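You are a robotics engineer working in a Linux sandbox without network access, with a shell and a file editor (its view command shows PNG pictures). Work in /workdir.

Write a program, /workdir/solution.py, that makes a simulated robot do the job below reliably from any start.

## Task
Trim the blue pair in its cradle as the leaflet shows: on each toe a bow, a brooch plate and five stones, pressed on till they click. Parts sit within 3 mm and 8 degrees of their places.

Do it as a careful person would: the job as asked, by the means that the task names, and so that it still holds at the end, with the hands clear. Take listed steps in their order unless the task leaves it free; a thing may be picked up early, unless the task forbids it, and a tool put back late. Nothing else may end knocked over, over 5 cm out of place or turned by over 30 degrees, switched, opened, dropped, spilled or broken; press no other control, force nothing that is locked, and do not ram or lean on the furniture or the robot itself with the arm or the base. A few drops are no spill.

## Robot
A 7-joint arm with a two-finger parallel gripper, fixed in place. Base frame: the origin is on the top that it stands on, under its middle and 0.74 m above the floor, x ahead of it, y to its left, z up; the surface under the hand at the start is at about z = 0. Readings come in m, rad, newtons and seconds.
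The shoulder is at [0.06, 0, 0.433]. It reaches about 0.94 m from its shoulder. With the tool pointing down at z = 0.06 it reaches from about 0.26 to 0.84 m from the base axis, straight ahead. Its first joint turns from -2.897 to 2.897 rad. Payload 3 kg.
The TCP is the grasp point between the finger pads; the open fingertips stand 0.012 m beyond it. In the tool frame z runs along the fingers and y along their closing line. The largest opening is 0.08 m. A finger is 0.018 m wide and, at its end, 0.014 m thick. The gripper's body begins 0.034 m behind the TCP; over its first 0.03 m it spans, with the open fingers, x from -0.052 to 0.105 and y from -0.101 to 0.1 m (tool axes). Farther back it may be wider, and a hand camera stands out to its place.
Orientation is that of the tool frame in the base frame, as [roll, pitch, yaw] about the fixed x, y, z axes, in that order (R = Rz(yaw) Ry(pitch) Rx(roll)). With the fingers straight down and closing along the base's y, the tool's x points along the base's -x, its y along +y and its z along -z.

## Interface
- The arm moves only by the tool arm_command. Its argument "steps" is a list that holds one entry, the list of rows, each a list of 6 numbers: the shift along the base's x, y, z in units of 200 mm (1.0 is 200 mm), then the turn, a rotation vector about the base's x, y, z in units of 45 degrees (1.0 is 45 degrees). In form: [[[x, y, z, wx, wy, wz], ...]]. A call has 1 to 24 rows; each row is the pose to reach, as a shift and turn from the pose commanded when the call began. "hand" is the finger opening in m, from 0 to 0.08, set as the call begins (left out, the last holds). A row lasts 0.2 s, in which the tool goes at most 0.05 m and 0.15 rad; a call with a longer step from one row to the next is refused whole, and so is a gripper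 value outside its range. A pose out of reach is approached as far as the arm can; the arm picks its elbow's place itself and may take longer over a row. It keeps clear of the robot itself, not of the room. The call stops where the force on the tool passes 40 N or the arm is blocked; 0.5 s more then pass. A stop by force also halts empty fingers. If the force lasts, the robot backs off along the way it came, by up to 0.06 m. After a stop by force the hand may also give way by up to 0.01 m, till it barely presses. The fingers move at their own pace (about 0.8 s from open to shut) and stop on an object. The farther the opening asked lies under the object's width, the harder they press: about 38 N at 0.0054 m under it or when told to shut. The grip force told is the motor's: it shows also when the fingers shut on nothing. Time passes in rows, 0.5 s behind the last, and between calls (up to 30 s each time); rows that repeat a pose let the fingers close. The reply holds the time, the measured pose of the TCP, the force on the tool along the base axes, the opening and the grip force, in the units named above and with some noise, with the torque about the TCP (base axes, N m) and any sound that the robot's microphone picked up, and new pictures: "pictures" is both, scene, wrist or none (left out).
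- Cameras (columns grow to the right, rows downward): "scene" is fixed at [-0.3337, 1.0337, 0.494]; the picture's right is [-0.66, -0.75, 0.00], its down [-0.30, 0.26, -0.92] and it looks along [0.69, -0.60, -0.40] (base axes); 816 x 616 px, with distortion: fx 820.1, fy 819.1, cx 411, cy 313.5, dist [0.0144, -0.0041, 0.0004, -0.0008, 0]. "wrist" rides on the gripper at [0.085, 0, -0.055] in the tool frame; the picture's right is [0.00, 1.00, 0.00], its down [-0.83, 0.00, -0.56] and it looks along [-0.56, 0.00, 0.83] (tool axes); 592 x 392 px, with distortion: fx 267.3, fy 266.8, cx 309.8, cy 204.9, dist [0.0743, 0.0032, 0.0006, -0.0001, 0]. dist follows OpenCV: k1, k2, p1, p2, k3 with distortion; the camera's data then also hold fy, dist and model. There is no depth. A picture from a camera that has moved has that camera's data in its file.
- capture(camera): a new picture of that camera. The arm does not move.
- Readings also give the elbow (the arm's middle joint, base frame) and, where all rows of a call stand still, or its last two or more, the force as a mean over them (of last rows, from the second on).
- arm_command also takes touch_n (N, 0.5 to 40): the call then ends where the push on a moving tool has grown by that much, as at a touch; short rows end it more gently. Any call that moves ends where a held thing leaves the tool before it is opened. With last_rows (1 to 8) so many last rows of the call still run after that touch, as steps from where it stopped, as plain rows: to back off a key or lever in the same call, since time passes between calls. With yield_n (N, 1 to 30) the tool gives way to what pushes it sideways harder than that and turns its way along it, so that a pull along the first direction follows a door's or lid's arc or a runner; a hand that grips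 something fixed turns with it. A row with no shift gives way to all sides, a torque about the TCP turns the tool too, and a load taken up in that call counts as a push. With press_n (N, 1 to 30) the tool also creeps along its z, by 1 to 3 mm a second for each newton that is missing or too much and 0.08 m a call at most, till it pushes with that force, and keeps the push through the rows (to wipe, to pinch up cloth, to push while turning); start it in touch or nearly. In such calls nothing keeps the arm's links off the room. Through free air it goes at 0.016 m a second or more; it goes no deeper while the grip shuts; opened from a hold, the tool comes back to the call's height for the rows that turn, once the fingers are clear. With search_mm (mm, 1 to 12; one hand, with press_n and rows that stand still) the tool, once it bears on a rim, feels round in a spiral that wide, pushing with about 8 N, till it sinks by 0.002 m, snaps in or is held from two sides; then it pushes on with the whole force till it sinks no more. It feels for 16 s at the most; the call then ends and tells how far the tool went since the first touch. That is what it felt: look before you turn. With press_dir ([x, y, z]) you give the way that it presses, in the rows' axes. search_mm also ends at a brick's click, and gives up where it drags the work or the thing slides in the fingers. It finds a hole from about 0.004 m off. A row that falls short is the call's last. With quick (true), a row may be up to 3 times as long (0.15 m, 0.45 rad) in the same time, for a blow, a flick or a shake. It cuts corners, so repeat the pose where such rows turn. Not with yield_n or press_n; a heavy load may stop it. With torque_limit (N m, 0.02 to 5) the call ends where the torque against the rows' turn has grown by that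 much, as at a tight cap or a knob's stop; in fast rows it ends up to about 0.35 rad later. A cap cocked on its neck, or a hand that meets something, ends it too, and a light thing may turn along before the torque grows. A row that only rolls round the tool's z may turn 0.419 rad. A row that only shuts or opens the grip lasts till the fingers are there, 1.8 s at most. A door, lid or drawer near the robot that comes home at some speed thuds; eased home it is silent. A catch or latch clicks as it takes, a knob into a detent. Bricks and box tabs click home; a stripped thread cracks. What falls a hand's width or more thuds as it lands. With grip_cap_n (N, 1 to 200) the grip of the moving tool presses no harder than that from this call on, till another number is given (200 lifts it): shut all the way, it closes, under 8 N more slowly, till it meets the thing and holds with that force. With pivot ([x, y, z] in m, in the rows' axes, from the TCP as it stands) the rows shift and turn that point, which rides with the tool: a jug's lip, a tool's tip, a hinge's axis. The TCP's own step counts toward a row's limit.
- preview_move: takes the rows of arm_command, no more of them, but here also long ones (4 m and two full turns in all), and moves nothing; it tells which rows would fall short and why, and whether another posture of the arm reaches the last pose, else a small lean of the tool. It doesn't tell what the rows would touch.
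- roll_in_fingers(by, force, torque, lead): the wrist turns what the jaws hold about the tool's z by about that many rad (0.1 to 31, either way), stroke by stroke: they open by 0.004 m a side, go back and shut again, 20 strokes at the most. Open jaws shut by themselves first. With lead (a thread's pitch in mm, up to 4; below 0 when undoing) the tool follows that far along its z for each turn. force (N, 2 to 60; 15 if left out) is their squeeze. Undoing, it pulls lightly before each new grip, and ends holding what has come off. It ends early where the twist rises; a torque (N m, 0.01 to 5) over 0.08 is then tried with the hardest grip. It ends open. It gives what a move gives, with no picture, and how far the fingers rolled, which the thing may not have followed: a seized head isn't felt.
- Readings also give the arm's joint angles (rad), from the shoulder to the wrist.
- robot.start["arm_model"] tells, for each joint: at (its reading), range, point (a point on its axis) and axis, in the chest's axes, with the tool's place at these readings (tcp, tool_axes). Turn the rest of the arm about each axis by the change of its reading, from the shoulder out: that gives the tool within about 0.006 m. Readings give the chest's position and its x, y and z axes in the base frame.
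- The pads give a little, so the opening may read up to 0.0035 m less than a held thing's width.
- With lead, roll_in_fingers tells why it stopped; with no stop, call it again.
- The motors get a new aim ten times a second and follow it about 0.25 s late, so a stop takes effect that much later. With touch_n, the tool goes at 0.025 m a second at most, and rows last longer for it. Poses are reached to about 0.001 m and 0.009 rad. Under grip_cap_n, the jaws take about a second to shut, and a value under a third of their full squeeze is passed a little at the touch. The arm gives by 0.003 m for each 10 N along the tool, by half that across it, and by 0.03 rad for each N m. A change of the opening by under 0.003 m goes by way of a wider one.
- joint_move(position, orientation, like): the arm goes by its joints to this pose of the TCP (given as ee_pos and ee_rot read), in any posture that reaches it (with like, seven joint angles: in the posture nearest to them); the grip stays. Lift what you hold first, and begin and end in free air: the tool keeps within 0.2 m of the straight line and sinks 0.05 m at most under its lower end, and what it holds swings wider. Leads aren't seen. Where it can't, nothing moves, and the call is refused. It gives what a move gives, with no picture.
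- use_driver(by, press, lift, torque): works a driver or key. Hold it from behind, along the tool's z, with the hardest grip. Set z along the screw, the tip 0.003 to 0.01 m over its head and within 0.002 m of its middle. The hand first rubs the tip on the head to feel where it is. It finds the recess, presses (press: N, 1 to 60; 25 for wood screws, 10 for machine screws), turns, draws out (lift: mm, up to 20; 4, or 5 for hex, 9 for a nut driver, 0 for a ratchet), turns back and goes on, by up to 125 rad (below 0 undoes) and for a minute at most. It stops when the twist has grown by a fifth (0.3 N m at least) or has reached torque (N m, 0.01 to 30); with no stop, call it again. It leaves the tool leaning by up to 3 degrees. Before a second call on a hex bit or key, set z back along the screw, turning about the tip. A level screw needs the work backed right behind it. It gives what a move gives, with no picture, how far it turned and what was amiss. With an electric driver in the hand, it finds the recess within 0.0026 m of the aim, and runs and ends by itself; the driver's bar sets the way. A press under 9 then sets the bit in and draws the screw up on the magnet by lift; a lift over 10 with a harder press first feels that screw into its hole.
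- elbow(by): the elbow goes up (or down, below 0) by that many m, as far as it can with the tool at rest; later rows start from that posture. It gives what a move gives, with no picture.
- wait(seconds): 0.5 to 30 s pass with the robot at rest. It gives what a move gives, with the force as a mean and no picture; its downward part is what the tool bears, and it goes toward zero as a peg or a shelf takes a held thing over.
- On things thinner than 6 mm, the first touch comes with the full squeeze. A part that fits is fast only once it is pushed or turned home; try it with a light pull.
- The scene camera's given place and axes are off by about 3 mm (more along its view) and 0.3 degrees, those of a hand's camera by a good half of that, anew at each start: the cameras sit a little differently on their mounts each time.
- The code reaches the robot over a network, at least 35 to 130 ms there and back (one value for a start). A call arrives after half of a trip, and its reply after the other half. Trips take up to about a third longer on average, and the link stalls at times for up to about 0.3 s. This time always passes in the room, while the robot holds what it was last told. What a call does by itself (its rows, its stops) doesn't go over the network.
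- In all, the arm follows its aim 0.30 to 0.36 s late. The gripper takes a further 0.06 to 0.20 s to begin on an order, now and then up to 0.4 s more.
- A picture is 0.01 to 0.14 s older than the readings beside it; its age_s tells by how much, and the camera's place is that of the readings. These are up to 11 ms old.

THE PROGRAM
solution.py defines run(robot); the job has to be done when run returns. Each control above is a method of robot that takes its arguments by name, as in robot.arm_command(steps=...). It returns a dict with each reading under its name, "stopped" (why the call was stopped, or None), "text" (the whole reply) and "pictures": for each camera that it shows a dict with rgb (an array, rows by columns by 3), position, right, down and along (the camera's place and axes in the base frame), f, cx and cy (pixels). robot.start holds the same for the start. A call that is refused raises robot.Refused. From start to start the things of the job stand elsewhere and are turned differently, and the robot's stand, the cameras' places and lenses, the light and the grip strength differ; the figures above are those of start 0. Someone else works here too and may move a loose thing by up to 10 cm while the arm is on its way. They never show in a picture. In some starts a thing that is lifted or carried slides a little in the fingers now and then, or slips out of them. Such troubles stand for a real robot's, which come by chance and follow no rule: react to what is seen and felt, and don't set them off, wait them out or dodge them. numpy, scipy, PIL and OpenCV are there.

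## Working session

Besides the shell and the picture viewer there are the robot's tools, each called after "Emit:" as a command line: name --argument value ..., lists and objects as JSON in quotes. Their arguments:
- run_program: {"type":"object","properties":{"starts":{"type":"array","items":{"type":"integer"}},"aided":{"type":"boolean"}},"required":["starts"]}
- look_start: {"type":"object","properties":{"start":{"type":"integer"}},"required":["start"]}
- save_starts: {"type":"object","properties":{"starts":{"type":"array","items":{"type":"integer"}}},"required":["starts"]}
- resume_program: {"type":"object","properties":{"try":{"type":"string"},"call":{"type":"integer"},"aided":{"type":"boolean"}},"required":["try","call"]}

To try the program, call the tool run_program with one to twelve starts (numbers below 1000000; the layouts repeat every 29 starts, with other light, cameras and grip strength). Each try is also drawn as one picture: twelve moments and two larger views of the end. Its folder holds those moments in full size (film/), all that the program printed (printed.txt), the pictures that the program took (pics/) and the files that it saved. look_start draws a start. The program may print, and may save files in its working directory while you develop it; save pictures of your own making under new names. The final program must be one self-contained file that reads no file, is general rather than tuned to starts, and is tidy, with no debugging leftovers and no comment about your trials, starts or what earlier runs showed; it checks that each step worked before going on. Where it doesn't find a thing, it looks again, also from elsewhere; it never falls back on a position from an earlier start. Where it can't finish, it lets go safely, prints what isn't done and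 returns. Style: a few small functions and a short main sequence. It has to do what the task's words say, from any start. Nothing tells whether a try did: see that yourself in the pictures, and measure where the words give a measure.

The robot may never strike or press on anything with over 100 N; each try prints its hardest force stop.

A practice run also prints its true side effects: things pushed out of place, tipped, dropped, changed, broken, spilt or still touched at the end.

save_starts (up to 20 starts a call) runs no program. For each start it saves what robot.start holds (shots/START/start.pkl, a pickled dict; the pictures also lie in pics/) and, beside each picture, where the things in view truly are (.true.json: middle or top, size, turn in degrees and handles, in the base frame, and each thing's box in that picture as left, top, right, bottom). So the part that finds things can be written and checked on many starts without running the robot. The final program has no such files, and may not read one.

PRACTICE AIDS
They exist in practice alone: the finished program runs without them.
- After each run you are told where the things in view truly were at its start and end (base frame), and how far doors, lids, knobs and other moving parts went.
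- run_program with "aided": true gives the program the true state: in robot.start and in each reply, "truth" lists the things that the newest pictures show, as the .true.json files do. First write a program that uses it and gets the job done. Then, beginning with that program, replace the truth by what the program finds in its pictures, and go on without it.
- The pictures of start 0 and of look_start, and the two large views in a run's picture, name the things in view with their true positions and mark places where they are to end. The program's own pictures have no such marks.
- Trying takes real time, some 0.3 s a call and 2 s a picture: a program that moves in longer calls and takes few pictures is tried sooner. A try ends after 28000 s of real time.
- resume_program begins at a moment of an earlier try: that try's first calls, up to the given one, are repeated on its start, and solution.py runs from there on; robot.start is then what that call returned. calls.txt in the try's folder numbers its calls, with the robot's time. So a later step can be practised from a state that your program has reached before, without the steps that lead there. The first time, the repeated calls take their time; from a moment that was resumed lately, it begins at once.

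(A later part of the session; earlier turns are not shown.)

```bash
cd /workdir && ls && wc -l src/*.py solution.py && cat src/a_geometry.py src/b_vision.py
```

```text
dev
pics
runs
shots
solution.py
src
start0
v
   108 src/a_geometry.py
   209 src/b_vision.py
   155 src/c_things.py
   215 src/d_arm.py
   176 src/e_bench.py
   226 src/f_find.py
   172 src/g_handle.py
   138 src/h_main.py
  1466 solution.py
  2865 total
"""Trim the blue pair in its cradle: shoes, bows, brooch plates, pink stones, centre stones.

Lengths are in mm and angles in degrees. A pose is a 4 x 4 matrix. The hand's frame has z up
along the fingers, y along their closing line, and the wrist camera on its -x side.
"""
from contextlib import suppress
from dataclasses import dataclass
from functools import cache
from heapq import heappop, heappush
from itertools import islice, product

import cv2
import numpy as np
from scipy import ndimage
from scipy.spatial.transform import Rotation

inv = np.linalg.inv
norm = np.linalg.norm


class Setback(Exception):
    """A step did not work out."""


# ---------------------------------------------------------------- poses and solids

def pose(x=0.0, y=0.0, z=0.0, yaw=0.0, pitch=0.0, roll=0.0):
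    turn = Rotation.from_euler('ZYX', [yaw, pitch, roll], degrees=True)
    return frame(turn.as_matrix(), (x, y, z))


def frame(axes, origin):
    place = np.eye(4)
    place[:3, :3], place[:3, 3] = axes, origin
    return place


def apply(place, points):
    return np.asarray(points) @ place[:3, :3].T + place[:3, 3]


def raised(place, height):
    return frame(place[:3, :3], place[:3, 3] + (0, 0, height))


def angles(place):
    """Yaw, pitch and roll."""
    return Rotation.from_matrix(place[:3, :3]).as_euler('ZYX', degrees=True)


def heading(place):
    return np.degrees(np.arctan2(-place[0, 1], place[1, 1]))


def tilt(place):
    return np.degrees(np.arccos(np.clip(place[2, 2], -1, 1)))


def turn_between(start, end):
    return Rotation.from_matrix(end[:3, :3] @ start[:3, :3].T).as_rotvec(degrees=True)


def apart(one, other):
    """Distance as seen from above."""
    return norm(one[:2, 3] - other[:2, 3])


def blend(start, end, share):
    turn = Rotation.from_rotvec(share * turn_between(start, end), degrees=True).as_matrix()
    return frame(turn @ start[:3, :3], start[:3, 3] + share * (end[:3, 3] - start[:3, 3]))


def wrapped(angle, low=-180.0):
    return (angle - low) % 360 + low


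def box(x, y, z, rounding=0.0):
    """A box by its three ranges; rounding widens it all round in plan."""
    ranges = np.array([x, y, z], float)
    return np.r_[ranges.mean(1), np.ptp(ranges, axis=1) / 2, rounding]


def pillar(x, y, radius, z):
    return box((x, x), (y, y), z, radius)


def gaps(boxes, points):
    """How far each point keeps from each box, in plan and in height; negative inside."""
    gap = np.abs(points[..., None, :] - boxes[:, :3]) - boxes[:, 3:6]
    plan = gap[..., :2]
    plan = norm(np.maximum(plan, 0), axis=-1) + np.minimum(plan.max(-1), 0) - boxes[:, 6]
    return plan, gap[..., 2]


def skin(boxes, spacing):
    """Points that cover the faces of boxes."""
    points = []
    for block in boxes:
        half = block[3:6] + (block[6], block[6], 0)
        ticks = [np.linspace(-1, 1, int(np.ceil(2 * size / spacing)) + 1) for size in half]
        grid = np.array(list(product(*ticks)))
        grid = grid[np.abs(grid).max(1) == 1]
        if block[6]:
            grid[:, :2] /= np.maximum(norm(grid[:, :2], axis=1, keepdims=True), 1)
        points.append(block[:3] + grid * half)
    return np.vstack(points)


# ---------------------------------------------------------------- seeing outlines

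# Weights on red, green and blue that set a colour off against what lies around it.
GOLD, YELLOW, PINK, GREEN = (0, 6, -9), (3, 1.5, -6.5), (3, -7.5, 4.5), (-3.3, 3.3, 0)
BLUE, WOOD, WHITE, DARK = (-3, 0, 3), (3, 0, -3), (0, 2.5, 2.5), (-1.2, -1.2, -1.2)


def outline(corners, colour, spacing, side=(0, 0), closed=True):
    """Points along the rim of a coloured face that lies to the left of the corners' run.

    A row holds the point, the outward normal, the colour, and how far outward and upward
    the side face runs that shares this colour.
    """
    corners = np.array(corners, float)
    ends = np.roll(corners, -1, 0) if closed else corners[1:]
    rows = []
    for start, end in zip(corners, ends):
        along = end - start
        count = max(1, round(norm(along) / spacing))
        normal = np.array([along[1], -along[0], 0]) / norm(along[:2])
        rows += [np.r_[start + along * (i + 0.5) / count, normal, colour, side]
                 for i in range(count)]
    return np.array(rows)


def rectangle(x, y, z, length, width):
    return [(x + a * length / 2, y + b * width / 2, z)
            for a, b in ((1, -1), (1, 1), (-1, 1), (-1, -1))]


def arc(x, y, z, radius, start=0, end=345, count=24):
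    return [(x + radius * np.cos(a), y + radius * np.sin(a), z)
            for a in np.radians(np.linspace(start, end, count))]


def moved(shape, place):
    return np.c_[apply(place, shape[:, :3]), shape[:, 3:6] @ place[:3, :3].T, shape[:, 6:]]


def contrast(inside, outside, colour):
    """About 1 or more where the inside has that colour and the outside has not."""
    return ((inside - outside) * colour).sum(-1) / ((inside + outside).sum(-1) / 3 + 20)


class View:
    """A picture with the pose of its camera (x right, y down, z along)."""

    def __init__(self, picture, eye=None):
        self.eye = self.given_eye(picture) if eye is None else eye
        self.rgb = cv2.GaussianBlur(picture['rgb'].astype(np.float32), (0, 0), 0.6)
        self.focal = np.array([picture['f'], picture.get('fy', picture['f'])])
        self.centre = np.array([picture['cx'], picture['cy']])
        self.lens = picture.get('dist', np.zeros(5))

    @staticmethod
    def given_eye(picture):
        axes = np.array([picture['right'], picture['down'], picture['along']]).T
        return frame(Rotation.from_matrix(axes).as_matrix(), 1000 * np.array(picture['position']))

    def project(self, points):
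        seen = apply(inv(self.eye), points)
        x, y = np.moveaxis(seen[..., :2] / np.maximum(seen[..., 2:], 1), -1, 0)
        k1, k2, p1, p2, k3 = self.lens
        r2 = np.minimum(x * x + y * y, 3)
        gain = 1 + r2 * (k1 + r2 * (k2 + r2 * k3)) + 2 * (p1 * y + p2 * x)
        return np.stack([x * gain + p2 * r2, y * gain + p1 * r2], -1) * self.focal + self.centre

    def colours(self, pixels):
        """The colours at an array of pixel places; nan outside the picture."""
        return cv2.remap(self.rgb, pixels.astype(np.float32), None, cv2.INTER_LINEAR,
                         borderValue=(np.nan,) * 3)

    def hide(self, points):
        """Blank what a convex body covers."""
        corners = np.clip(self.project(points), -5000, 5000).astype(np.int32)
        mask = cv2.fillConvexPoly(np.zeros(self.rgb.shape[:2], np.uint8), cv2.convexHull(corners), 1)
        self.rgb[mask > 0] = np.nan


def plan_grid(about, reach, step):
    """Points of a level grid that reaches so far along a pose's x and y."""
    ticks = [step * np.arange(-(size // step), size // step + 1) for size in reach]
    return apply(about, np.stack(np.meshgrid(*ticks, 0, indexing='ij'), -1)[:, :, 0])


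def peaks(score, spacing, least):
    """The cells of a score's local maxima, best first."""
    cells = np.argwhere((score == ndimage.maximum_filter(score, spacing)) & (score > least))
    return sorted(map(tuple, cells), key=lambda cell: -score[cell])


def scan(view, shape, about, reach, step, yaws, least):
    """Level poses within reach of a pose where the picture shows a shape, as (score, pose)."""
    shape = shape[::1 + len(shape) // 90]
    rim = int(norm(shape[:, :2], axis=1).max() / step) + 3
    grid = plan_grid(about, np.add(reach, (rim + 0.01) * step), step)
    rows, columns = np.subtract(grid.shape[:2], 2 * rim)

    @cache
    def layer(level, colour):
        rgb = view.colours(view.project(grid + (0, 0, level * step)))
        rgb = (rgb[:-1, :-1] + rgb[1:, :-1] + rgb[:-1, 1:] + rgb[1:, 1:]) / 4
        return np.stack([rgb @ np.float32(colour), rgb.mean(-1) + 10])

    @cache
    def edges(level, colour, across):
        inside = layer(level, colour)
        outside = np.roll(inside, across, (1, 2))
        return np.nan_to_num(np.clip((inside[0] - outside[0]) / (inside[1] + outside[1]), -1, 1))

    layers = [(round(row[2] / step), tuple(row[6:9])) for row in shape]
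    best, best_yaw = np.full((rows, columns), -1.0), np.zeros((rows, columns))
    for yaw in yaws:
        turned = moved(shape, pose(yaw=yaw))
        inner, outer = (np.floor(turned[:, :2] / step + side * turned[:, 3:5]).astype(int) + rim
                        for side in (-1.4, 1.4))
        score = np.zeros((rows, columns), np.float32)
        for key, (i, j), across in zip(layers, inner.tolist(), (inner - outer).tolist()):
            score += edges(*key, tuple(across))[i:i + rows, j:j + columns]
        best_yaw[score > best] = yaw
        best = np.maximum(best, score)
    best /= len(shape)
    return [(best[i, j], pose(*grid[i + rim, j + rim], heading(about) + best_yaw[i, j]))
            for i, j in peaks(best, rim, least)]


def spots(view, colour, about, reach, least):
    """Where the picture shows a speck of a colour on a level, as (score, pose)."""
    grid = plan_grid(about, reach, 2.0)
    rgb = cv2.GaussianBlur(view.colours(view.project(grid)), (5, 5), 1.0)
    ring = np.round(arc(0, 0, 0, 7, 0, 330, 12))[:, :2].astype(int)
    rises = [contrast(rgb, np.roll(rgb, shift, (0, 1)), np.float32(colour)) for shift in ring]
    score = np.sort(np.nan_to_num(rises), 0)[2]
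    return [(score[cell], pose(*grid[cell])) for cell in peaks(score, 9, least)]


def silhouette(shape, eye):
    """The rim's points, or those across the side face where these stand farther out."""
    sight = eye - shape[:, :3]
    ahead = (sight * shape[:, 3:6]).sum(1)
    farther = shape[:, 9] * sight[:, 2] > shape[:, 10] * ahead
    side = shape[:, 9:10] * shape[:, 3:6] + shape[:, 10:] * (0, 0, 1)
    return shape[:, :3] + farther[:, None] * side


def find_edges(view, shape, place, reach):
    """Pair a placed shape's silhouette with the edges that the picture shows within reach of it.

    Gives the points that have an edge, the edges' pixels and normals, and the count in view.
    """
    eye = apply(inv(place), view.eye[:3, 3])
    points = silhouette(shape, eye)
    pixels = view.project(apply(place, points))
    along = view.project(apply(place, points + np.cross(shape[:, 3:6], (0, 0, 0.1)))) - pixels
    normals = along[:, ::-1] * (1, -1) / norm(along, axis=1, keepdims=True)
    span = np.clip(reach * view.focal[0] / norm(eye), 2, 16)
    offsets = np.arange(-np.ceil(span) - 1.5, np.ceil(span) + 1.6, 0.5)
    profile = view.colours(pixels[:, None] + offsets[:, None] * normals[:, None])
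    strength = contrast(profile[:, :-4], profile[:, 4:], shape[:, None, 6:9])
    in_view = np.isfinite(strength).all(1)
    rise = ((profile[:, :-4] - profile[:, 4:]) * shape[:, None, 6:9]).sum(-1)
    offsets, rows = offsets[2:-2], np.arange(len(shape))
    crest = (rise[:, 1:-1] >= rise[:, :-2]) & (rise[:, 1:-1] > rise[:, 2:])
    merit = crest * strength[:, 1:-1] * (1 - 0.5 * (offsets[1:-1] / span) ** 2)
    peak = 1 + np.nan_to_num(merit).argmax(1)
    keep = in_view & crest[rows, peak - 1] & (strength[rows, peak] > 0.22)
    before, at, after = (rise[rows, peak + k][keep] for k in (-1, 0, 1))
    shift = offsets[peak[keep]] + 0.25 * (before - after) / (before - 2 * at + after)
    return points[keep], pixels[keep] + shift[:, None] * normals[keep], normals[keep], in_view.sum()


def settle(misfit, step):
    """One robust Gauss-Newton update of parameters that are expected near 0, within about 1."""
    miss = misfit(step)
    slope = np.array([(misfit(step + nudge) - miss) / 1e-3 for nudge in 1e-3 * np.eye(len(step))])
    change = np.zeros(len(step))
    for scale in (8, 4, 2, 1, 0.7, 0.7):
        weighted = slope / (1 + ((miss + change @ slope) / scale) ** 2)
        change = np.linalg.solve(weighted @ slope.T + np.eye(len(step)), -weighted @ miss - step)
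    return step + change


def fit(shape, place, views, slack, reach=3.0, mount_slack=()):
    """Lay a shape on the edges that the views show; gives its pose and the share that matches.

    slack is how far each of pose()'s arguments may be off. With mount_slack the cameras'
    common mounting error is fitted too, and the views are corrected by it.
    """
    slack = np.r_[slack, np.zeros(6 - len(slack)), mount_slack]
    eyes = [view.eye for view in views]

    def misfit(step):
        change = step * slack
        trial, mount = place @ pose(*change[:6]), pose(*change[6:])
        misses = []
        for view, eye, (points, pixels, normals, _) in zip(views, eyes, edges):
            view.eye = eye @ mount
            misses.append(((view.project(apply(trial, points)) - pixels) * normals).sum(1))
        return np.concatenate(misses)

    step, fitted = np.zeros(len(slack)), place
    for share in (1, 0.6, 0.3, 0.3):
        edges = [find_edges(view, shape, fitted, share * reach) for view in views]
        step = settle(misfit, step)
        fitted, misses = place @ pose(*(step * slack)[:6]), misfit(step)
    in_view = max(sum(found[3] for found in edges), len(shape) * len(views) / 3)
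    return fitted, (np.abs(misses) < 1.2).sum() / in_view
```

```bash
cd /workdir && cat src/c_things.py src/d_arm.py
```

```text
# ---------------------------------------------------------------- the things of the job

@dataclass(eq=False)
class Kind:
    """What a sort of thing looks like and takes up, in a frame at the middle of its underside."""
    name: str
    shape: np.ndarray
    solid: list
    symmetry: int = 360     # the turn after which it looks the same
    step: float = 2.0       # grid on which it is looked for

    def __post_init__(self):
        self.solid = np.array(self.solid)
        self.radius = norm(self.shape[:, :2], axis=1).max()

    @property
    def yaws(self):
        return np.arange(0, self.symmetry, min(15, 1.5 * np.degrees(self.step / self.radius)))

    @property
    def turns(self):
        return [pose(yaw=yaw) for yaw in range(0, 360, self.symmetry)]


@dataclass(eq=False)
class Part(Kind):
    holds: tuple = ()       # (cost, pose of the fingertips, width between them)
    travel: float = 0.0     # way from meeting its post, pin or socket until it is seated
    push: float = 10.0      # force that seats it, N
    fallen: tuple = ()      # (shape, pose) of the other ways in which it comes to rest


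def shoe_kind(name, outward, sticker):
    """The frame lies under the post, with x towards the heel."""
    throat = [(45.3, -33.2, 24.2), (33.4, -31.9, 28.6), (22.3, -24.4, 36.7), (13.4, -11.7, 42.8),
              (10.6, -0.4, 43.8), (13.4, 10.3, 42.4), (20.8, 21.5, 37.7), (30.2, 29.5, 30.2),
              (41.2, 33.7, 23.7), (50.4, 34, 20.7)]
    throat = [(x, outward * y, z) for x, y, z in throat[::outward]]
    label = [(x, y, z + 0.3 * (x - 141.9)) for x, y, z in arc(141.9, outward * 0.9, 62.5, 11)]
    shape = np.vstack([outline(rectangle(0, 0, 44.5, 15.5, 21.5), GOLD, 2.4, side=(0, -5)),
                       outline(label, sticker, 3), outline(throat, BLUE, 4, closed=False)])
    profile = ((-66, -25, 22, 29), (-25, -9, 32, 39), (-9, 16, 37, 44.5), (16, 85, 38, 40),
               (85, 112, 28, 56), (112, 140, 30, 78), (140, 165, 29, 98), (165, 183, 23, 116))
    solid = [box((start, end), (-side, side), (0, top)) for start, end, side, top in profile]
    holds = [(cost, pose(x, outward * 3.3, z, -0.8 * outward), 50)
             for cost, x, z in ((0, 86, 20), (4, 88, 26))]
    return Part(name, shape, solid + [box((-3, 3), (-3, 3), (0, 59.5))], step=3.0, holds=holds,
                travel=18.0)


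def bow_kind():
    quarter = [(7.9, 0), (7.9, 8.5), (7.3, 8.6), (14.1, 30.9), (14.2, 33.4), (13, 36), (9.4, 37)]
    half = quarter + [(-x, y) for x, y in quarter[:0:-1]]
    rim = [(side * x, side * y, 6) for side in (1, -1) for x, y in half]
    solid = [box((-7.5, 7.5), (-9, 9), (0, 6)), box((-11, 11), (-22, 22), (0, 6))]
    solid += [box((-14, 14), sorted((side * 22, side * 37)), (0, 6)) for side in (1, -1)]
    return Part('bow', outline(rim, WHITE, 2, side=(0, -4.6)), solid, symmetry=180,
                holds=[(0, pose(z=1.2, yaw=90), 15), (12, pose(z=1.2), 74)], travel=14.5)


def plate_kind():
    lobe = outline(arc(12.1, 12.1, 3, 7.6, -90, 180, 18), GOLD, 2, side=(0, -3.3), closed=False)
    flank = outline([(11.8, -4.5, 3), (11.8, 4.5, 3)], GOLD, 2, side=(0, -3.3), closed=False)
    shape = np.vstack([moved(np.vstack([lobe, flank]), pose(yaw=yaw)) for yaw in range(0, 360, 90)])
    solid = [pillar(x, y, radius, (0, top)) for x, y in PINS for radius, top in ((7.5, 3), (2, 8))]
    solid.append(box((-12, 12), (-12, 12), (0, 3)))
    holds = [(0, pose(z=-2.5), 37), (8, pose(z=0.6), 37), (6, pose(z=-2, yaw=45), 49)]
    return Part('brooch plate', shape, solid, symmetry=90, step=1.5, holds=holds, travel=8.5)


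def stone_kind(name, colour, girth, cup, height, gem, bore, holds):
    """A gem in a gold cup of some radius and height, with a bore underneath."""
    girdle = outline(arc(0, 0, cup, gem, 0, 350, 36), colour, gem, side=(-0.15 * gem, 0.38 * gem))
    cup_rim = [(cup / 2, girth), (-cup / 2, girth), (-cup / 2, -girth), (cup / 2, -girth)]
    crown = [(cup / 2, -gem), (height - cup / 2, -0.6 * gem), (height - cup / 2, 0.6 * gem),
             (cup / 2, gem)]
    on_side = np.vstack([outline([(*p, girth) for p in cup_rim], GOLD, girth / 4, closed=False),
                         outline([(*p, girth) for p in crown], colour, girth / 4)])
    on_head = np.vstack([outline(arc(0, 0, height, girth), GOLD, girth, side=(0, -cup)),
                         outline(arc(0, 0, height, bore), DARK, bore)])
    fallen = [(on_side, pose(-cup / 2, 0, girth, pitch=90)), (on_head, pose(z=height, pitch=180))]
    return Part(name, girdle, [pillar(0, 0, girth, (0, height))], symmetry=15, step=gem / 4,
                holds=[(0, tips, 2 * girth) for tips in holds], travel=5.5, push=20.0, fallen=fallen)


def cradle_kind():
    """x points from the toes to the heels, y to the right shoe's side."""
    faces = [outline(rectangle(0, 0, 18, 260, 230), WOOD, 12, side=(0, -18)),
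             outline(arc(-113, 92, 18, 11), YELLOW, 6), outline(arc(-113, -92, 18, 11), GREEN, 6)]
    solid = [box((-130, 130), (-115, 115), (0, 18))]
    for y in (57.5, -57.5):
        faces.append(outline(rectangle(97, y, 26, 38, 38), DARK, 6, side=(0, -8)))
        solid.append(box((78, 116), (y - 19, y + 19), (0, 26)))
    solid += [pillar(-87.3, y, 5, (0, 36)) for y in (-85, -26.7, 26.7, 85)]
    return Kind('cradle', np.vstack(faces), solid, step=4.0)


def mat_kind():
    """x points away from the robot. Long edges that run on past the corners count against it."""
    faces = [outline(rectangle(0, 0, MAT_TOP, 380, 972), BLUE, 15)]
    for side, (start, end) in product((1, -1), ((500, 650), (-650, -500))):
        run = [(side * 190, side * start, MAT_TOP), (side * 190, side * end, MAT_TOP)]
        faces.append(outline(run, WOOD, 15, closed=False))
    return Kind('mat', np.vstack(faces), [box((-190, 190), (-486, 486), (-50, MAT_TOP))],
                symmetry=180, step=8.0)


def leaflet_kind():
    """The frame lies at the middle of its foot; it leans back along x, towards a wall."""
    rim = [(60, 210, 104), (0, 210, 0), (0, -210, 0), (60, -210, 104)]
    sides = [outline(rim[k:k + 2], (-3, 0, 4), 5, closed=False) for k in (0, 2)]
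    solid = [box((x, 220), (-213, 213), (0, 1.73 * x + 9)) for x in range(0, 155, 5)]
    return Kind('leaflet', np.vstack(sides + [outline(rim[1:3], WHITE, 15, closed=False)]),
                solid + [box((200, 400), (-2000, 2000), (0, 2000))], step=4.0)


PINS = ((12, 12), (-12, 12), (-12, -12), (12, -12))
MAT_TOP = 9.0
RACK = Kind('rack', outline(rectangle(0, 0, 3, 270, 55), WOOD, 6, side=(0, -3)),
            [box((-137, 137), (-28, 28), (0, 3)), box((-137, 137), (-11.5, 11.5), (0, 12))],
            symmetry=180, step=3.0)
MAT, LEAFLET, CRADLE = mat_kind(), leaflet_kind(), cradle_kind()
LEFT_SHOE, RIGHT_SHOE = shoe_kind('left shoe', -1, GREEN), shoe_kind('right shoe', 1, YELLOW)
BOW, PLATE = bow_kind(), plate_kind()
PINK_STONE = stone_kind('pink stone', PINK, girth=6.5, cup=7.9, height=11, gem=5.75, bore=2.4,
                        holds=[pose(3, 0, 2), pose(-3, 0, 2)])
GREEN_STONE = stone_kind('centre stone', GREEN, girth=9, cup=14, height=19, gem=7.7, bore=4.2,
                         holds=[pose(z=11.7)])
SHOES, STONES = (LEFT_SHOE, RIGHT_SHOE), (PINK_STONE, GREEN_STONE)


@dataclass(eq=False)
class Thing:
    """A thing that lies loose, or rides on a parent: the cradle, another part or the arm."""
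    kind: Kind
    local: np.ndarray
    parent: object = None
    score: float = 1.0      # how clearly it was seen

    @property
    def place(self):
        return self.local if self.parent is None else self.parent.place @ self.local

    @property
    def middle(self):
        return apply(self.place, self.kind.solid[:, :3].mean(0))

    def seen_at(self, place):
        self.local = place if self.parent is None else inv(self.parent.place) @ place

    def hand_to(self, parent):
        place, self.parent = self.place, parent
        self.seen_at(place)


# ---------------------------------------------------------------- the arm

SHOULDER = np.array([60.0, 0.0, 433.0])
STRETCH = (217.0, 716.0)    # least and greatest distance from the shoulder to the wrist
UPPER_ARM, FOREARM = 326.6, 392.8
LEAST_BEND = -27.0          # of the hand against the forearm
TWIST = (-142.0, 232.0)     # range of the hand's yaw against the arm's direction
EASY_TWIST = (-95.0, 185.0)
TIP = 12.3                  # the fingertips stand this far beyond the hand's origin
GIVE = np.array([0.15, 0.15, 0.3])  # mm per N
FINGER = np.vstack([skin([box((-9, 9), (0, 14), (-TIP, 8))], 4.5),
                    skin([box((-11, 11), (4, 28), (14, 34))], 10)])
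BODY = np.vstack([skin([box((-23, 23), (-102, 102), (33, 110)), box((23, 53), (-26, 26), (43, 85)),
                        box((-103, -70), (-26, 26), (45, 90)),
                        box((-115, -100), (-26, 26), (63, 90))], 16),
                  skin([pillar(0, 0, 52, (110, 160)), pillar(0, 0, 100, (160, 260))], 35)])


def fingers(opening):
    finger = FINGER + (0, opening / 2, 0)
    return finger, finger * (1, -1, 1)


def wrist_point(hand):
    """Where the wrist's axes cross, measured from the shoulder."""
    up = hand[:3, 2]
    flange = hand[:3, 3] + 207 * up - SHOULDER
    outward = flange * (1, 1, 0)
    outward -= up * (outward @ up)
    return flange - 88 * outward / norm(outward)


def overreach(hand):
    """1 where a pose is too far for the arm, -1 where it is too near, else 0."""
    wrist = wrist_point(hand)
    stretch = norm(wrist)
    if not STRETCH[0] <= stretch <= STRETCH[1]:
        return np.sign(stretch - STRETCH[0])
    corner = np.arccos((stretch ** 2 + FOREARM ** 2 - UPPER_ARM ** 2) / (2 * stretch * FOREARM))
    forearm = np.degrees(np.arccos(wrist[2] / stretch) + corner) + 12.1
    lean = np.degrees(np.arcsin(hand[:2, 2] @ wrist[:2] / norm(wrist[:2])))
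    return -1 if 180 + lean - forearm < LEAST_BEND else 0


def polar(hand):
    """Azimuth, radius, height, twist, pitch and roll."""
    x, y, _ = hand[:3, 3] - SHOULDER
    azimuth, (yaw, pitch, roll) = np.degrees(np.arctan2(y, x)), angles(hand)
    return np.array([azimuth, np.hypot(x, y), hand[2, 3], yaw - azimuth, pitch, roll])


def from_polar(azimuth, radius, z, twist, pitch, roll):
    """That pose, drawn in or pushed out as far as the arm's reach asks."""
    outward = np.array([np.cos(np.radians(azimuth)), np.sin(np.radians(azimuth)), 0])
    hand = pose(*(SHOULDER + radius * outward)[:2], z, azimuth + twist, pitch, roll)
    for _ in range(100):
        excess = overreach(hand)
        if not excess:
            break
        hand[:3, 3] -= 2 * excess * outward
    return hand


def spaced(corners, stride):
    """Polar poses that lead from corner to corner, round the robot, at most a stride apart."""
    line = [corners[0]]
    for start, end in zip(corners, corners[1:]):
        change = end - start
        way = np.hypot(np.radians(change[0]) * max(start[1], end[1]), norm(change[1:3]))
        count = int(max(way, 5 * norm([change[0] + change[3], *change[4:]])) / stride) + 1
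        line += [start + change * (k + 1) / count for k in range(count)]
    return np.array(line)


def straight(start, end, stride=36.0):
    count = int(max(norm(end[:3, 3] - start[:3, 3]) / stride, norm(turn_between(start, end)) / 7.5))
    return [blend(start, end, (k + 1) / (count + 1)) for k in range(count + 1)]


class Arm:
    """The robot's controls in terms of absolute hand poses."""

    def __init__(self, robot):
        self.robot, self.clicked = robot, False
        self.load, self.load_bias = None, pose()    # the held part, and how it seemed misplaced
        self.note(robot.start)
        self.start = self.aim = self.place
        self.mount = inv(self.place) @ View.given_eye(robot.start['pictures']['wrist'])

    def note(self, reply):
        tool = Rotation.from_euler('xyz', reply['ee_rot']).as_matrix()
        self.place = frame(tool * (-1, 1, -1), 1000 * np.array(reply['ee_pos']))
        self.width = 1000 * reply['grip_width']
        self.wrist = -np.degrees(reply['joint angles'][6])
        self.clicked |= any(line.startswith('heard') and ('snap' in line or 'click' in line)
                            for line in reply['text'].splitlines())
        self.reply = reply

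    def load_parts(self):
        """Points on each box of what the fingers hold, in the hand's frame."""
        load = self.load
        boxes = load.kind.solid if load else ()
        return [apply(load.local, skin([block], 4 + load.kind.radius / 8)) for block in boxes]

    def view(self, blanked=True):
        """The wrist's latest picture, by default without the fingers and what they hold."""
        view = View(self.reply['pictures']['wrist'], self.place @ self.mount)
        for points in (*fingers(self.width), *self.load_parts()) if blanked else ():
            view.hide(apply(self.place, points))
        return view

    def polar(self, hand):
        """Polar pose with the twist by which the wrist gets there."""
        values = polar(hand)
        nearest = wrapped(values[3], self.wrist - 180)
        values[3] = nearest if TWIST[0] < nearest < TWIST[1] else wrapped(nearest, -135)
        return values

    def effort(self, hand):
        """How unwelcome a pose is, for the wrist's way and strain and for nearness to the base."""
        _, radius, _, twist, _, _ = self.polar(hand)
        strain = abs(twist - np.clip(twist, *EASY_TWIST))
        return abs(twist - self.wrist) / 120 + strain / 8 + max(0, 320 - radius) / 30

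    def rows(self, path):
        rows, last = [], np.zeros(3)
        for hand in path:
            turn = turn_between(self.aim, hand)
            last = min(turn, turn * (1 - 360 / max(norm(turn), 1e-6)), key=lambda t: norm(t - last))
            rows.append([*(hand[:3, 3] - self.aim[:3, 3]) / 200, *last / 45])
        return [np.array(rows).tolist()]

    def can_follow(self, path):
        path = path[::-1][::1 + len(path) // 24][::-1]
        return 'fall short' not in self.robot.preview_move(steps=self.rows(path))['text']

    def follow(self, path, opening=None, picture=False, **options):
        """Go through the poses; False where something ended the motion early."""
        if opening is not None:
            options['hand'] = opening / 1000
        chunks = -(-len(path) // 24)
        for k in range(chunks):
            part = path[k * len(path) // chunks:(k + 1) * len(path) // chunks]
            pictures = 'wrist' if picture and k == chunks - 1 else 'none'
            self.note(self.robot.arm_command(steps=self.rows(part), pictures=pictures, **options))
            ended = bool(self.reply['stopped']) or 'out of reach' in self.reply['text']
            self.aim = self.place if ended or 'press_n' in options else part[-1]
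            if ended:
                return False
        return True

    def travel(self, path, opening=None, picture=False):
        """Follow a path through free air and come to rest."""
        if not self.follow(path + [path[-1]] * 2, opening, picture):
            raise Setback(f"the arm was stopped: {self.reply['stopped'] or 'out of reach'}")
        self.mind_load()
        strayed = norm(self.place[:3, 3] - self.aim[:3, 3]) > 2.5
        self.aim = blend(self.aim, self.place, 1 if strayed else 0.25)

    @property
    def lost_load(self):
        return self.load is not None and self.width < 4

    def mind_load(self):
        if self.lost_load:
            raise Setback(f'the {self.load.kind.name} has slipped out')

    def home_in(self, goal):
        """Correct what is left between the hand and a pose that it has gone to."""
        for _ in range(2):
            if apart(self.place, goal) > 0.8:
                self.aim = blend(self.aim, self.place, 0.5)
                self.travel(straight(self.aim, goal))

    def ease(self):
        """Give way until the hand no longer presses on anything."""
        self.follow([self.aim] * 2)
        force = np.array(self.reply['wrist_force'])
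        if norm(force) > 3:
            self.follow([pose(*GIVE * force) @ self.aim] * 3)
        self.aim = self.place

    def feel_to(self, goal, force, stride=2.0):
        """Go slowly towards a pose; False if the hand met that force first."""
        arrived = self.follow(straight(self.aim, goal, stride), touch_n=force)
        self.mind_load()
        return arrived

    def press(self, force, **search):
        """Push down until the hand sinks no more."""
        for _ in range(4):
            height = self.place[2, 3]
            self.follow([self.aim] * 6, press_n=force, press_dir=[0, 0, -1], **search)
            self.mind_load()
            if search or self.clicked or height - self.place[2, 3] < 1.5:
                break

    def rise(self, height, picture=False):
        self.travel(straight(self.aim, raised(self.aim, height), 10), picture=picture)

    def grip(self, opening, picture=False):
        self.follow([self.aim] * 2, opening, picture)

    def reset_posture(self):
        """Bring elbow and forearm back into the arm's plane, with the hand ending where it is."""
        with suppress(self.robot.Refused):
            if abs(self.reply['joint angles'][4]) > 0.4:
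                self.note(self.robot.elbow(by=0.4))
            azimuth, _, _, twist, _, _ = np.radians(self.polar(self.place))
            self.note(self.robot.joint_move(position=self.reply['ee_pos'],
                                            orientation=self.reply['ee_rot'],
                                            like=[azimuth, 0, 0, 2.5, 0, 0.6, -twist]))
        self.aim = self.place
```

```bash
cd /workdir && cat src/e_bench.py
```

```text
# ---------------------------------------------------------------- moving about the bench

ROOM = Kind('table and robot stand', MAT.shape,
            [box((-2000, 2000), (-2000, 2000), (-50, 0)), box((-210, 155), (-125, 220), (0, 102)),
             pillar(*SHOULDER[:2], 105, (0, 540))])
HEARSAY = 0.36              # score of a thing that is not in sight where it last was
LIFTS = (0, 8, 16, 25, 35, 47, 60, 75, 92, 110, 130, 155, 180, 220, 280)
STRIDE = 18.5               # between the poses at which a way is checked; a row takes two


class Bench:
    """The arm, the things known to be on the table, and collision-free moves among them."""

    def __init__(self, robot):
        self.arm = Arm(robot)
        self.things = [Thing(ROOM, pose())]
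        self.barren = []    # points where a close look found nothing

    def loose(self, *kinds):
        return [thing for thing in self.things if thing.kind in kinds and thing.parent is None]

    def forget(self, things):
        self.things = [thing for thing in self.things if thing not in things]

    def floor(self, point, trimmings=False):
        """Height of the surface on which something would lie at a point."""
        tops, fixed = [0.0], [thing for thing in self.things if isinstance(thing.parent, Thing)]
        for thing in self.loose(MAT, RACK, CRADLE) + fixed * trimmings:
            boxes = thing.kind.solid
            under = gaps(boxes, apply(inv(thing.place), point))[0] < 0
            tops += list(thing.place[2, 3] + (boxes[:, 2] + boxes[:, 5])[under])
        return round(max(tops), 1)

    def gauge(self, ignored=None):
        """A function that tells how far points keep from everything not carried, up to 40 mm."""
        solids = []
        for thing in self.things:
            if thing is not ignored and thing.parent is not self.arm and thing.score > HEARSAY:
                boxes = thing.kind.solid
                half = boxes[:, 3:6] + boxes[:, 6:] + 40
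                solids.append((inv(thing.place), boxes, (boxes[:, :3] - half).min(0),
                               (boxes[:, :3] + half).max(0)))

        def clearance(points, sideways=False):
            least, middle = 40.0, points.mean(0)
            radius = norm(points - middle, axis=1).max()
            for into, boxes, low, high in solids:
                centre = apply(into, middle)
                if norm(centre - np.clip(centre, low, high)) < radius:
                    local = apply(into, points)
                    plan, height = gaps(boxes, local[((local > low) & (local < high)).all(1)])
                    distances = plan[height < 0.3] if sideways else np.maximum(plan, height)
                    least = distances.min(initial=least)
            return least
        return clearance

    def moving_points(self, opening=None, loaded=True):
        """The hand and its load, in the hand's frame."""
        load = self.arm.load_parts() if loaded else ()
        return np.vstack([BODY, *fingers(opening or self.arm.width), *load])

    def courses(self, goal):
        """Corners of the ways to a pose: direct, wide of the base and, with a load, round the toes."""
        start, end = self.arm.polar(self.arm.aim), self.arm.polar(goal)
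        detours = [[]]
        if apart(self.arm.aim, goal) > 60 or abs(end[3] - start[3]) > 30:
            detours += [[((start[0] + end[0]) / 2, 450)]] * (int(min(start[1], end[1])) < 400)
            for cradle in self.loose(CRADLE) if self.arm.load else ():
                side = apply(inv(cradle.place), goal[:3, 3])[1]
                front, left, right = (polar(cradle.place @ pose(-165, y))[:2]
                                      for y in (side, -160, 160))
                detours += [[front], [left], [right], [left, front], [right, front]]
        for detour in detours:
            plan = np.array([start[:2], *detour, end[:2]])
            way = np.cumsum(np.r_[0, norm(np.diff(plan, axis=0) * (7, 1), axis=1) + 1])
            corners = start + np.outer(way / way[-1], end - start)
            corners[:, :2] = plan
            if self.arm.load:
                corners[:, 2] = min(start[2], end[2])
            yield corners

    def route(self, goal, opening=None):
        """Rows that lead to a pose with room to spare; a load is kept low."""
        arm, clearance = self.arm, self.gauge()
        points = self.moving_points(max(opening or 0, arm.width))
        start, end = arm.polar(arm.aim), arm.polar(goal)

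        def headroom(values, margin):
            tried = []
            for lift in LIFTS:
                hand = from_polar(*values + (0, 0, lift, 0, 0, 0))
                shortage = max(0, margin - clearance(apply(hand, points)))
                tried.append((shortage + lift / 40, shortage, values[2] + lift))
                if not shortage:
                    break
            return min(tried)[1:]

        least, best = np.inf, None
        for corners in self.courses(goal):
            line = spaced(corners, STRIDE)
            toll = 1 + np.maximum(0, 320 - line[:, 1]) / 25
            if toll.sum() < least:
                inward = np.minimum(np.arange(len(line)), np.arange(len(line))[::-1])
                margins = np.minimum(4 + 5 * inward, 25 if arm.load else 35)
                shortage, height = np.array(list(map(headroom, line, margins))).T
                height[[0, -1]] = np.maximum(height[[0, -1]], (start[2], end[2]))
                height = ndimage.maximum_filter1d(height, 3)
                line[:, 2] = np.minimum(np.maximum.accumulate(height),
                                        np.maximum.accumulate(height[::-1])[::-1])
                cost = (toll + shortage + (line[:, 2] / (80 if arm.load else 400)) ** 2).sum()
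                if cost < least:
                    least, best = cost, line
        up, down = spaced([start, best[0]], 2 * STRIDE), spaced([best[-1], end], 2 * STRIDE)
        across = spaced([*best[:-1:2], best[-1]], 2.2 * STRIDE)
        climbs, sinks = best[0, 2] > start[2] + 1, best[-1, 2] > end[2] + 1
        rows = [*up[1:]] * int(climbs) + [*across[int(not climbs):]] + [*down] * int(sinks)
        return [from_polar(*values) for values in rows]

    def withdraw(self):
        """Back away upwards into an easy posture."""
        arm = self.arm
        arm.follow(self.route(from_polar(polar(arm.aim)[0], 450, 330, 45, 0, 0)))
        if arm.place[2, 3] > 200:
            arm.reset_posture()

    def go(self, goal, opening=None, picture=False):
        path = self.route(goal, opening)
        if not self.arm.can_follow(path):
            self.withdraw()
            path = self.route(goal, opening)
        self.arm.travel(path, opening, picture)

    def ranked(self, options, least, ample, ignored=None, loaded=False):
        """Those (cost, hand pose, opening) that are in reach and free, the best first.

        The hand must keep the least clearance, and should keep an ample one sideways.
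        """
        clearance, queue = self.gauge(ignored), []
        points = cache(lambda opening: self.moving_points(opening, loaded))
        for number, (cost, hand, _) in enumerate(options):
            if not overreach(hand):
                heappush(queue, (cost + self.arm.effort(hand), number, False))
        while queue:
            cost, number, checked = heappop(queue)
            _, hand, opening = options[number]
            placed = apply(hand, points(opening))
            if checked:
                yield cost, hand, opening
            elif clearance(placed) >= least:
                tight = max(0, 1 - clearance(placed, sideways=True) / ample)
                heappush(queue, (cost + 12 * tight ** 2, number, True))

    def choose(self, ranked, purpose):
        """The first of some ranked options that the arm can really take: hand pose and opening."""
        for _, hand, opening in islice(ranked, 12):
            _, radius, _, twist, _, _ = self.arm.polar(hand)
            plain = tilt(hand) < 3 and radius > 350 and EASY_TWIST[0] < twist < EASY_TWIST[1]
            if plain or self.arm.can_follow(self.route(hand)):
                return hand, opening
        raise Setback(f'the hand finds no room to {purpose}')

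    def look(self, point, height, slant, yaw=None, lean=0, sides=(0,)):
        """The wrist's view of a point from a height above it, a slant off the vertical."""
        options, opening = [], None if self.arm.load else 80
        for turn, tip, extra, side in product(range(0, 360, 15), (0, 12, -12, 25),
                                              (1, 1.25, 1.6, 2.2), sides):
            eye = np.array([-height * np.tan(np.radians(slant)), side, height])
            hand = (pose(*point, (yaw or 0) + turn, tip) @ pose(*extra * eye, pitch=lean)
                    @ pose(*-self.arm.mount[:3, 3]))
            astray = 0 if yaw is None else abs(wrapped(turn)) / 15
            options.append((astray + abs(tip) / 8 + 10 * (extra - 1), hand, opening))
        hand, _ = self.choose(self.ranked(options, 8, 15, loaded=True), 'look')
        self.go(hand, opening, picture=True)
        return self.arm.view()
```

```bash
cd /workdir && cat src/f_find.py
```

```text
# ---------------------------------------------------------------- finding things

CLOSE = 100                 # height from which small parts are looked at
ALOFT = 55                  # what lies higher than this lies on a shoe
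WORK_AREA = (400, 620)      # about the middle of the mat
STATIONS = list(product((-230, 70), (-340, 0, 340)))


def matches(views, kind, about, reach, least, yaws=None):
    """Where the views show a kind of thing, as (score, pose, view), the best first."""
    step, yaws = max(kind.step, 3), kind.yaws if yaws is None else yaws
    found = [(score, place, view) for view in views
             for score, place in scan(view, kind.shape, about, reach, step, yaws, least)]
    return sorted(found, key=lambda match: -match[0])


def find(views, kind, about, reach, yaws=None):
    """The pose of the one large thing of a kind."""
    for _, place, _ in matches(views, kind, about, reach, 0.2, yaws)[:3]:
        place, quality = fit(kind.shape, place, views, (10, 10, 0, 2), 2 * kind.step)
        if quality > 0.4:
            return place
    raise Setback(f'the {kind.name} is not in view')


def find_mat(views, about):
    place = find(views, MAT, about, (450, 450))
    return place if place[:2, 0] @ place[:2, 3] > 0 else place @ pose(yaw=180)


def overviews(bench, mat):
    return [bench.look(mat[:3, 3], 600, 5, heading(mat), lean) for lean in (30, 14)]


def note_lead(bench, kind, score, place, view):
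    """Note a match as a loose thing, unless something known holds that spot or hides it."""
    point, size = place[:3, 3], kind.solid[0, 2] + kind.solid[0, 5]
    ray = (view.eye[:3, 3] - point) / (view.eye[2, 3] - point[2])
    floor = bench.floor(point)
    middle = point + ray * (floor + 0.7 * size * (kind in STONES) - point[2])
    start = np.r_[middle[:2], floor + 5]
    if bench.gauge()(start + np.outer(np.arange(0, 250, 5), ray)) > 3.5:
        doubt = sum(norm(spot[:2] - middle[:2]) < 15 for spot in bench.barren)
        doubt += kind in STONES and floor > MAT_TOP
        bench.things.append(Thing(kind, pose(*middle[:2], floor, heading(place)), None,
                                  score * 0.3 ** doubt))
        return True
    return False


def take_stock(bench, views):
    """Replace what is known of the loose things by what some wide views show."""
    for thing in bench.loose(MAT, LEAFLET):
        thing.seen_at(fit(thing.kind.shape, thing.place, views, (3, 3, 0, 0.3), 8)[0])
    mat, cradle = bench.loose(MAT)[0].place, bench.loose(CRADLE)[0]
    place = find(views, CRADLE, raised(mat, MAT_TOP), WORK_AREA)
    if np.abs(place - cradle.place).max() > 6 or abs(angles(inv(place) @ cradle.place)[0]) > 2:
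        cradle.seen_at(place)
    earlier = [thing for thing in bench.loose(BOW, PLATE, *STONES) if thing.score >= HEARSAY]
    bench.forget(bench.loose(RACK, *SHOES, BOW, PLATE, *STONES))
    for kinds, level, most in ((SHOES, 9, 1), ([RACK], 9, 1), ([BOW], 18, 2), ([PLATE], 18, 2)):
        found = [(kind, *match) for kind in kinds
                 for match in matches(views, kind, raised(mat, level), WORK_AREA, 0.4)]
        for kind, *match in sorted(found, key=lambda match: -match[1]):
            known = sum(thing.kind is kind for thing in bench.things)
            if known < most + sum(thing.score < 0.3 for thing in bench.loose(kind)):
                note_lead(bench, kind, *match)
    for kind, colour, weight in ((GREEN_STONE, GREEN, 1), (PINK_STONE, PINK, 1),
                                 (PINK_STONE, GOLD, 0.4)):
        found = [(weight * score, place, view) for view in views
                 for score, place in spots(view, colour, raised(mat, 18), WORK_AREA, 0.25 / weight)]
        for match in sorted(found, key=lambda match: -match[0]):
            note_lead(bench, kind, *match)
    for thing in earlier:
        if all(norm(thing.middle - seen.middle) > 20 or seen.score < HEARSAY
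               for seen in bench.loose(thing.kind)):
            bench.things.append(Thing(thing.kind, thing.place, None, HEARSAY))


def survey(bench, closely=False):
    mat = bench.loose(MAT)[0].place
    if closely:
        views = [bench.look(apply(mat, (x, y, MAT_TOP)), 330, 15, lean=12) for x, y in STATIONS]
    else:
        views = overviews(bench, mat)
    take_stock(bench, views)


def calibrate(bench):
    """Find how the wrist camera really sits, by looking at the cradle from three sides."""
    arm, cradle = bench.arm, bench.loose(CRADLE)[0]
    views = [bench.look(cradle.middle, 190, 30, polar(cradle.place)[0] + twist)
             for twist in (-70, 45, 160)]
    place = cradle.place
    for reach in (7, 2):
        place, quality = fit(CRADLE.shape, place, views, (5, 5, 0.5, 2), reach,
                             mount_slack=(3, 3, 3, 0.3, 0.3, 0.3))
    if quality < 0.45:
        raise Setback('the cradle was not seen clearly')
    cradle.seen_at(place)
    arm.mount = inv(arm.place) @ views[-1].eye


def explore(bench, attempt):
    """Find the mat, the leaflet, the cradle and the parts."""
    azimuth = polar(bench.arm.start)[0] + (0, 40, -40)[attempt % 3]
    ahead = pose(*SHOULDER[:2], yaw=azimuth) @ pose(380)
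    mat = find_mat([bench.look(ahead[:3, 3], 650, 3, azimuth, 26)], ahead)
    views = overviews(bench, mat)
    mat = find_mat(views, mat)
    leaflet = find(views[1:], LEAFLET, mat @ pose(200), (40, 400), yaws=[0])
    cradle = find(views, CRADLE, raised(mat, MAT_TOP), WORK_AREA)
    bench.things[1:] = [Thing(MAT, mat), Thing(LEAFLET, leaflet), Thing(CRADLE, cradle)]
    take_stock(bench, views)
    calibrate(bench)
    survey(bench)


def sightings(bench, view, kinds, point, reach):
    """The loose small parts that a close view shows about a point, the clearest first."""
    def levels(centre, spread):
        return {bench.floor(centre + (x, y, 0), trimmings)
                for x, y in product((-spread, 0, spread), repeat=2)
                for trimmings in {False, bool(point[2] > ALOFT)}}

    found = []
    for kind, level in product(kinds, levels(point, reach / 2) | levels(point, 5)):
        for shape, rest in [(kind.shape, pose()), *kind.fallen]:
            yaws = kind.yaws if tilt(rest) != 90 else range(0, 360, 15)
            about = pose(*point[:2], level)
            for _, place in scan(view, shape, about, (reach, reach), kind.step / 1.5, yaws, 0.4)[:4]:
                place, quality = fit(shape, place, [view], (2, 2, 0, 8), 2.5)
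                if quality > (0.75 if level > ALOFT else 0.55) and level in levels(place[:3, 3], 4):
                    found.append(Thing(kind, place @ rest, None, 1 + quality))
    distinct = [thing for thing in bench.things if thing.kind in kinds and thing.parent]
    for thing in sorted(found, key=lambda thing: -thing.score):
        if all(norm(thing.middle - other.middle) > 1.8 * thing.kind.radius for other in distinct):
            distinct.append(thing)
    return [thing for thing in distinct if thing.parent is None]


def examine_small(bench, lead):
    """Put what a close look shows in the place of a lead and of its neighbours."""
    kinds, point = STONES if lead.kind in STONES else [lead.kind], lead.middle
    view = bench.look(point, CLOSE, 20)
    for thing in bench.loose(MAT, RACK):
        thing.seen_at(fit(thing.kind.shape, thing.place, [view], (1.5, 1.5, 0, 0.2), 4)[0])
    found = sightings(bench, view, kinds, point, 40)
    bench.forget([thing for thing in bench.loose(*kinds) if norm(thing.middle - point) < 33
                  or any(norm(thing.middle - seen.middle) < 18 for seen in found)])
    bench.things += found
    return [thing for thing in found if norm(thing.middle - point) < 25]


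def check_host(bench, host, views):
    """Measure where the cradle, or a part on it, is."""
    shapes = [moved(thing.kind.shape, thing.local) for thing in bench.things
              if thing.parent is host and thing.kind in STONES]
    slack = (2, 2, 0, 1 if host.kind in (CRADLE, *SHOES) else 4)
    place, quality = fit(np.vstack([host.kind.shape, *shapes]), host.place, views, slack, 4)
    if quality < 0.3:
        raise Setback(f'the {host.kind.name} is not where it was')
    if host.kind is not CRADLE or apart(place, host.place) > 1.5:
        host.seen_at(place)


def inspect(bench, host):
    if host.kind is CRADLE:
        view = bench.look(host.middle, 220, 20)
    else:
        view = bench.look(np.r_[host.place[:2, 3], bench.floor(host.place[:3, 3], True) - 10],
                          CLOSE, 18)
    check_host(bench, host, [view])


def shoe_views(bench, place):
    return [bench.look(apply(place, (55, 0, 45)), 150, slant, heading(place)) for slant in (22, 38)]


def fit_shoe(views, kind, place):
    found = matches(views, kind, place, (25, 25), 0.4, yaws=range(-16, 17, 2))
    place = fit(kind.shape, found[0][1] if found else place, views, (4, 4, 4, 3, 3, 2), 6)[0]
    return fit(kind.shape, place, views, (2, 2, 2, 2, 2, 2))


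def examine_shoe(bench, lead):
    """Put what a close look shows in the place of a lead: which shoe it is and how it stands."""
    views = shoe_views(bench, lead.place)
    fits = {kind: fit_shoe(views, kind, lead.place) for kind in SHOES}
    kind = max(SHOES, key=lambda kind: fits[kind][1] + 0.05 * (kind is lead.kind))
    place, quality = fits[kind]
    if quality < 0.5:
        return []
    for other in bench.loose(kind):
        other.kind = lead.kind
    floors = {bench.floor(apply(place, (x, y, 0))) for x, y in ((0, -25), (0, 25), (158, 0))}
    level = fit(kind.shape, pose(*place[:2, 3], max(floors), heading(place)), views, (3, 3, 0, 2), 5)
    lead.kind, lead.local = kind, level[0] if len(floors) == 1 and level[1] > quality - 0.15 else place
    return [lead]


def locate(bench, kind):
    """A loose part of a kind, as a close look has just shown it."""
    def promise(thing):
        if thing.kind is not kind:
            return 0.5 * thing.score * (thing.score < 0.7)
        return min(thing.score, 0.7) + (thing.place[2, 3] > ALOFT)

    for _ in range(5):
        leads = bench.loose(*STONES) if kind in STONES else bench.loose(kind)
        lead = max(leads, default=None,
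                   key=lambda thing: promise(thing) - abs(polar(thing.place)[1] - 480) / 2000)
        if lead is None or promise(lead) == 0:
            break
        found = examine_shoe(bench, lead) if kind in SHOES else examine_small(bench, lead)
        for thing in found:
            if thing.kind is kind:
                return thing
        if not found:
            bench.barren.append(lead.place[:3, 3])
            bench.forget([lead])
            if lead.score > 0.5:
                break
    raise Setback(f'no {kind.name} was found')
```

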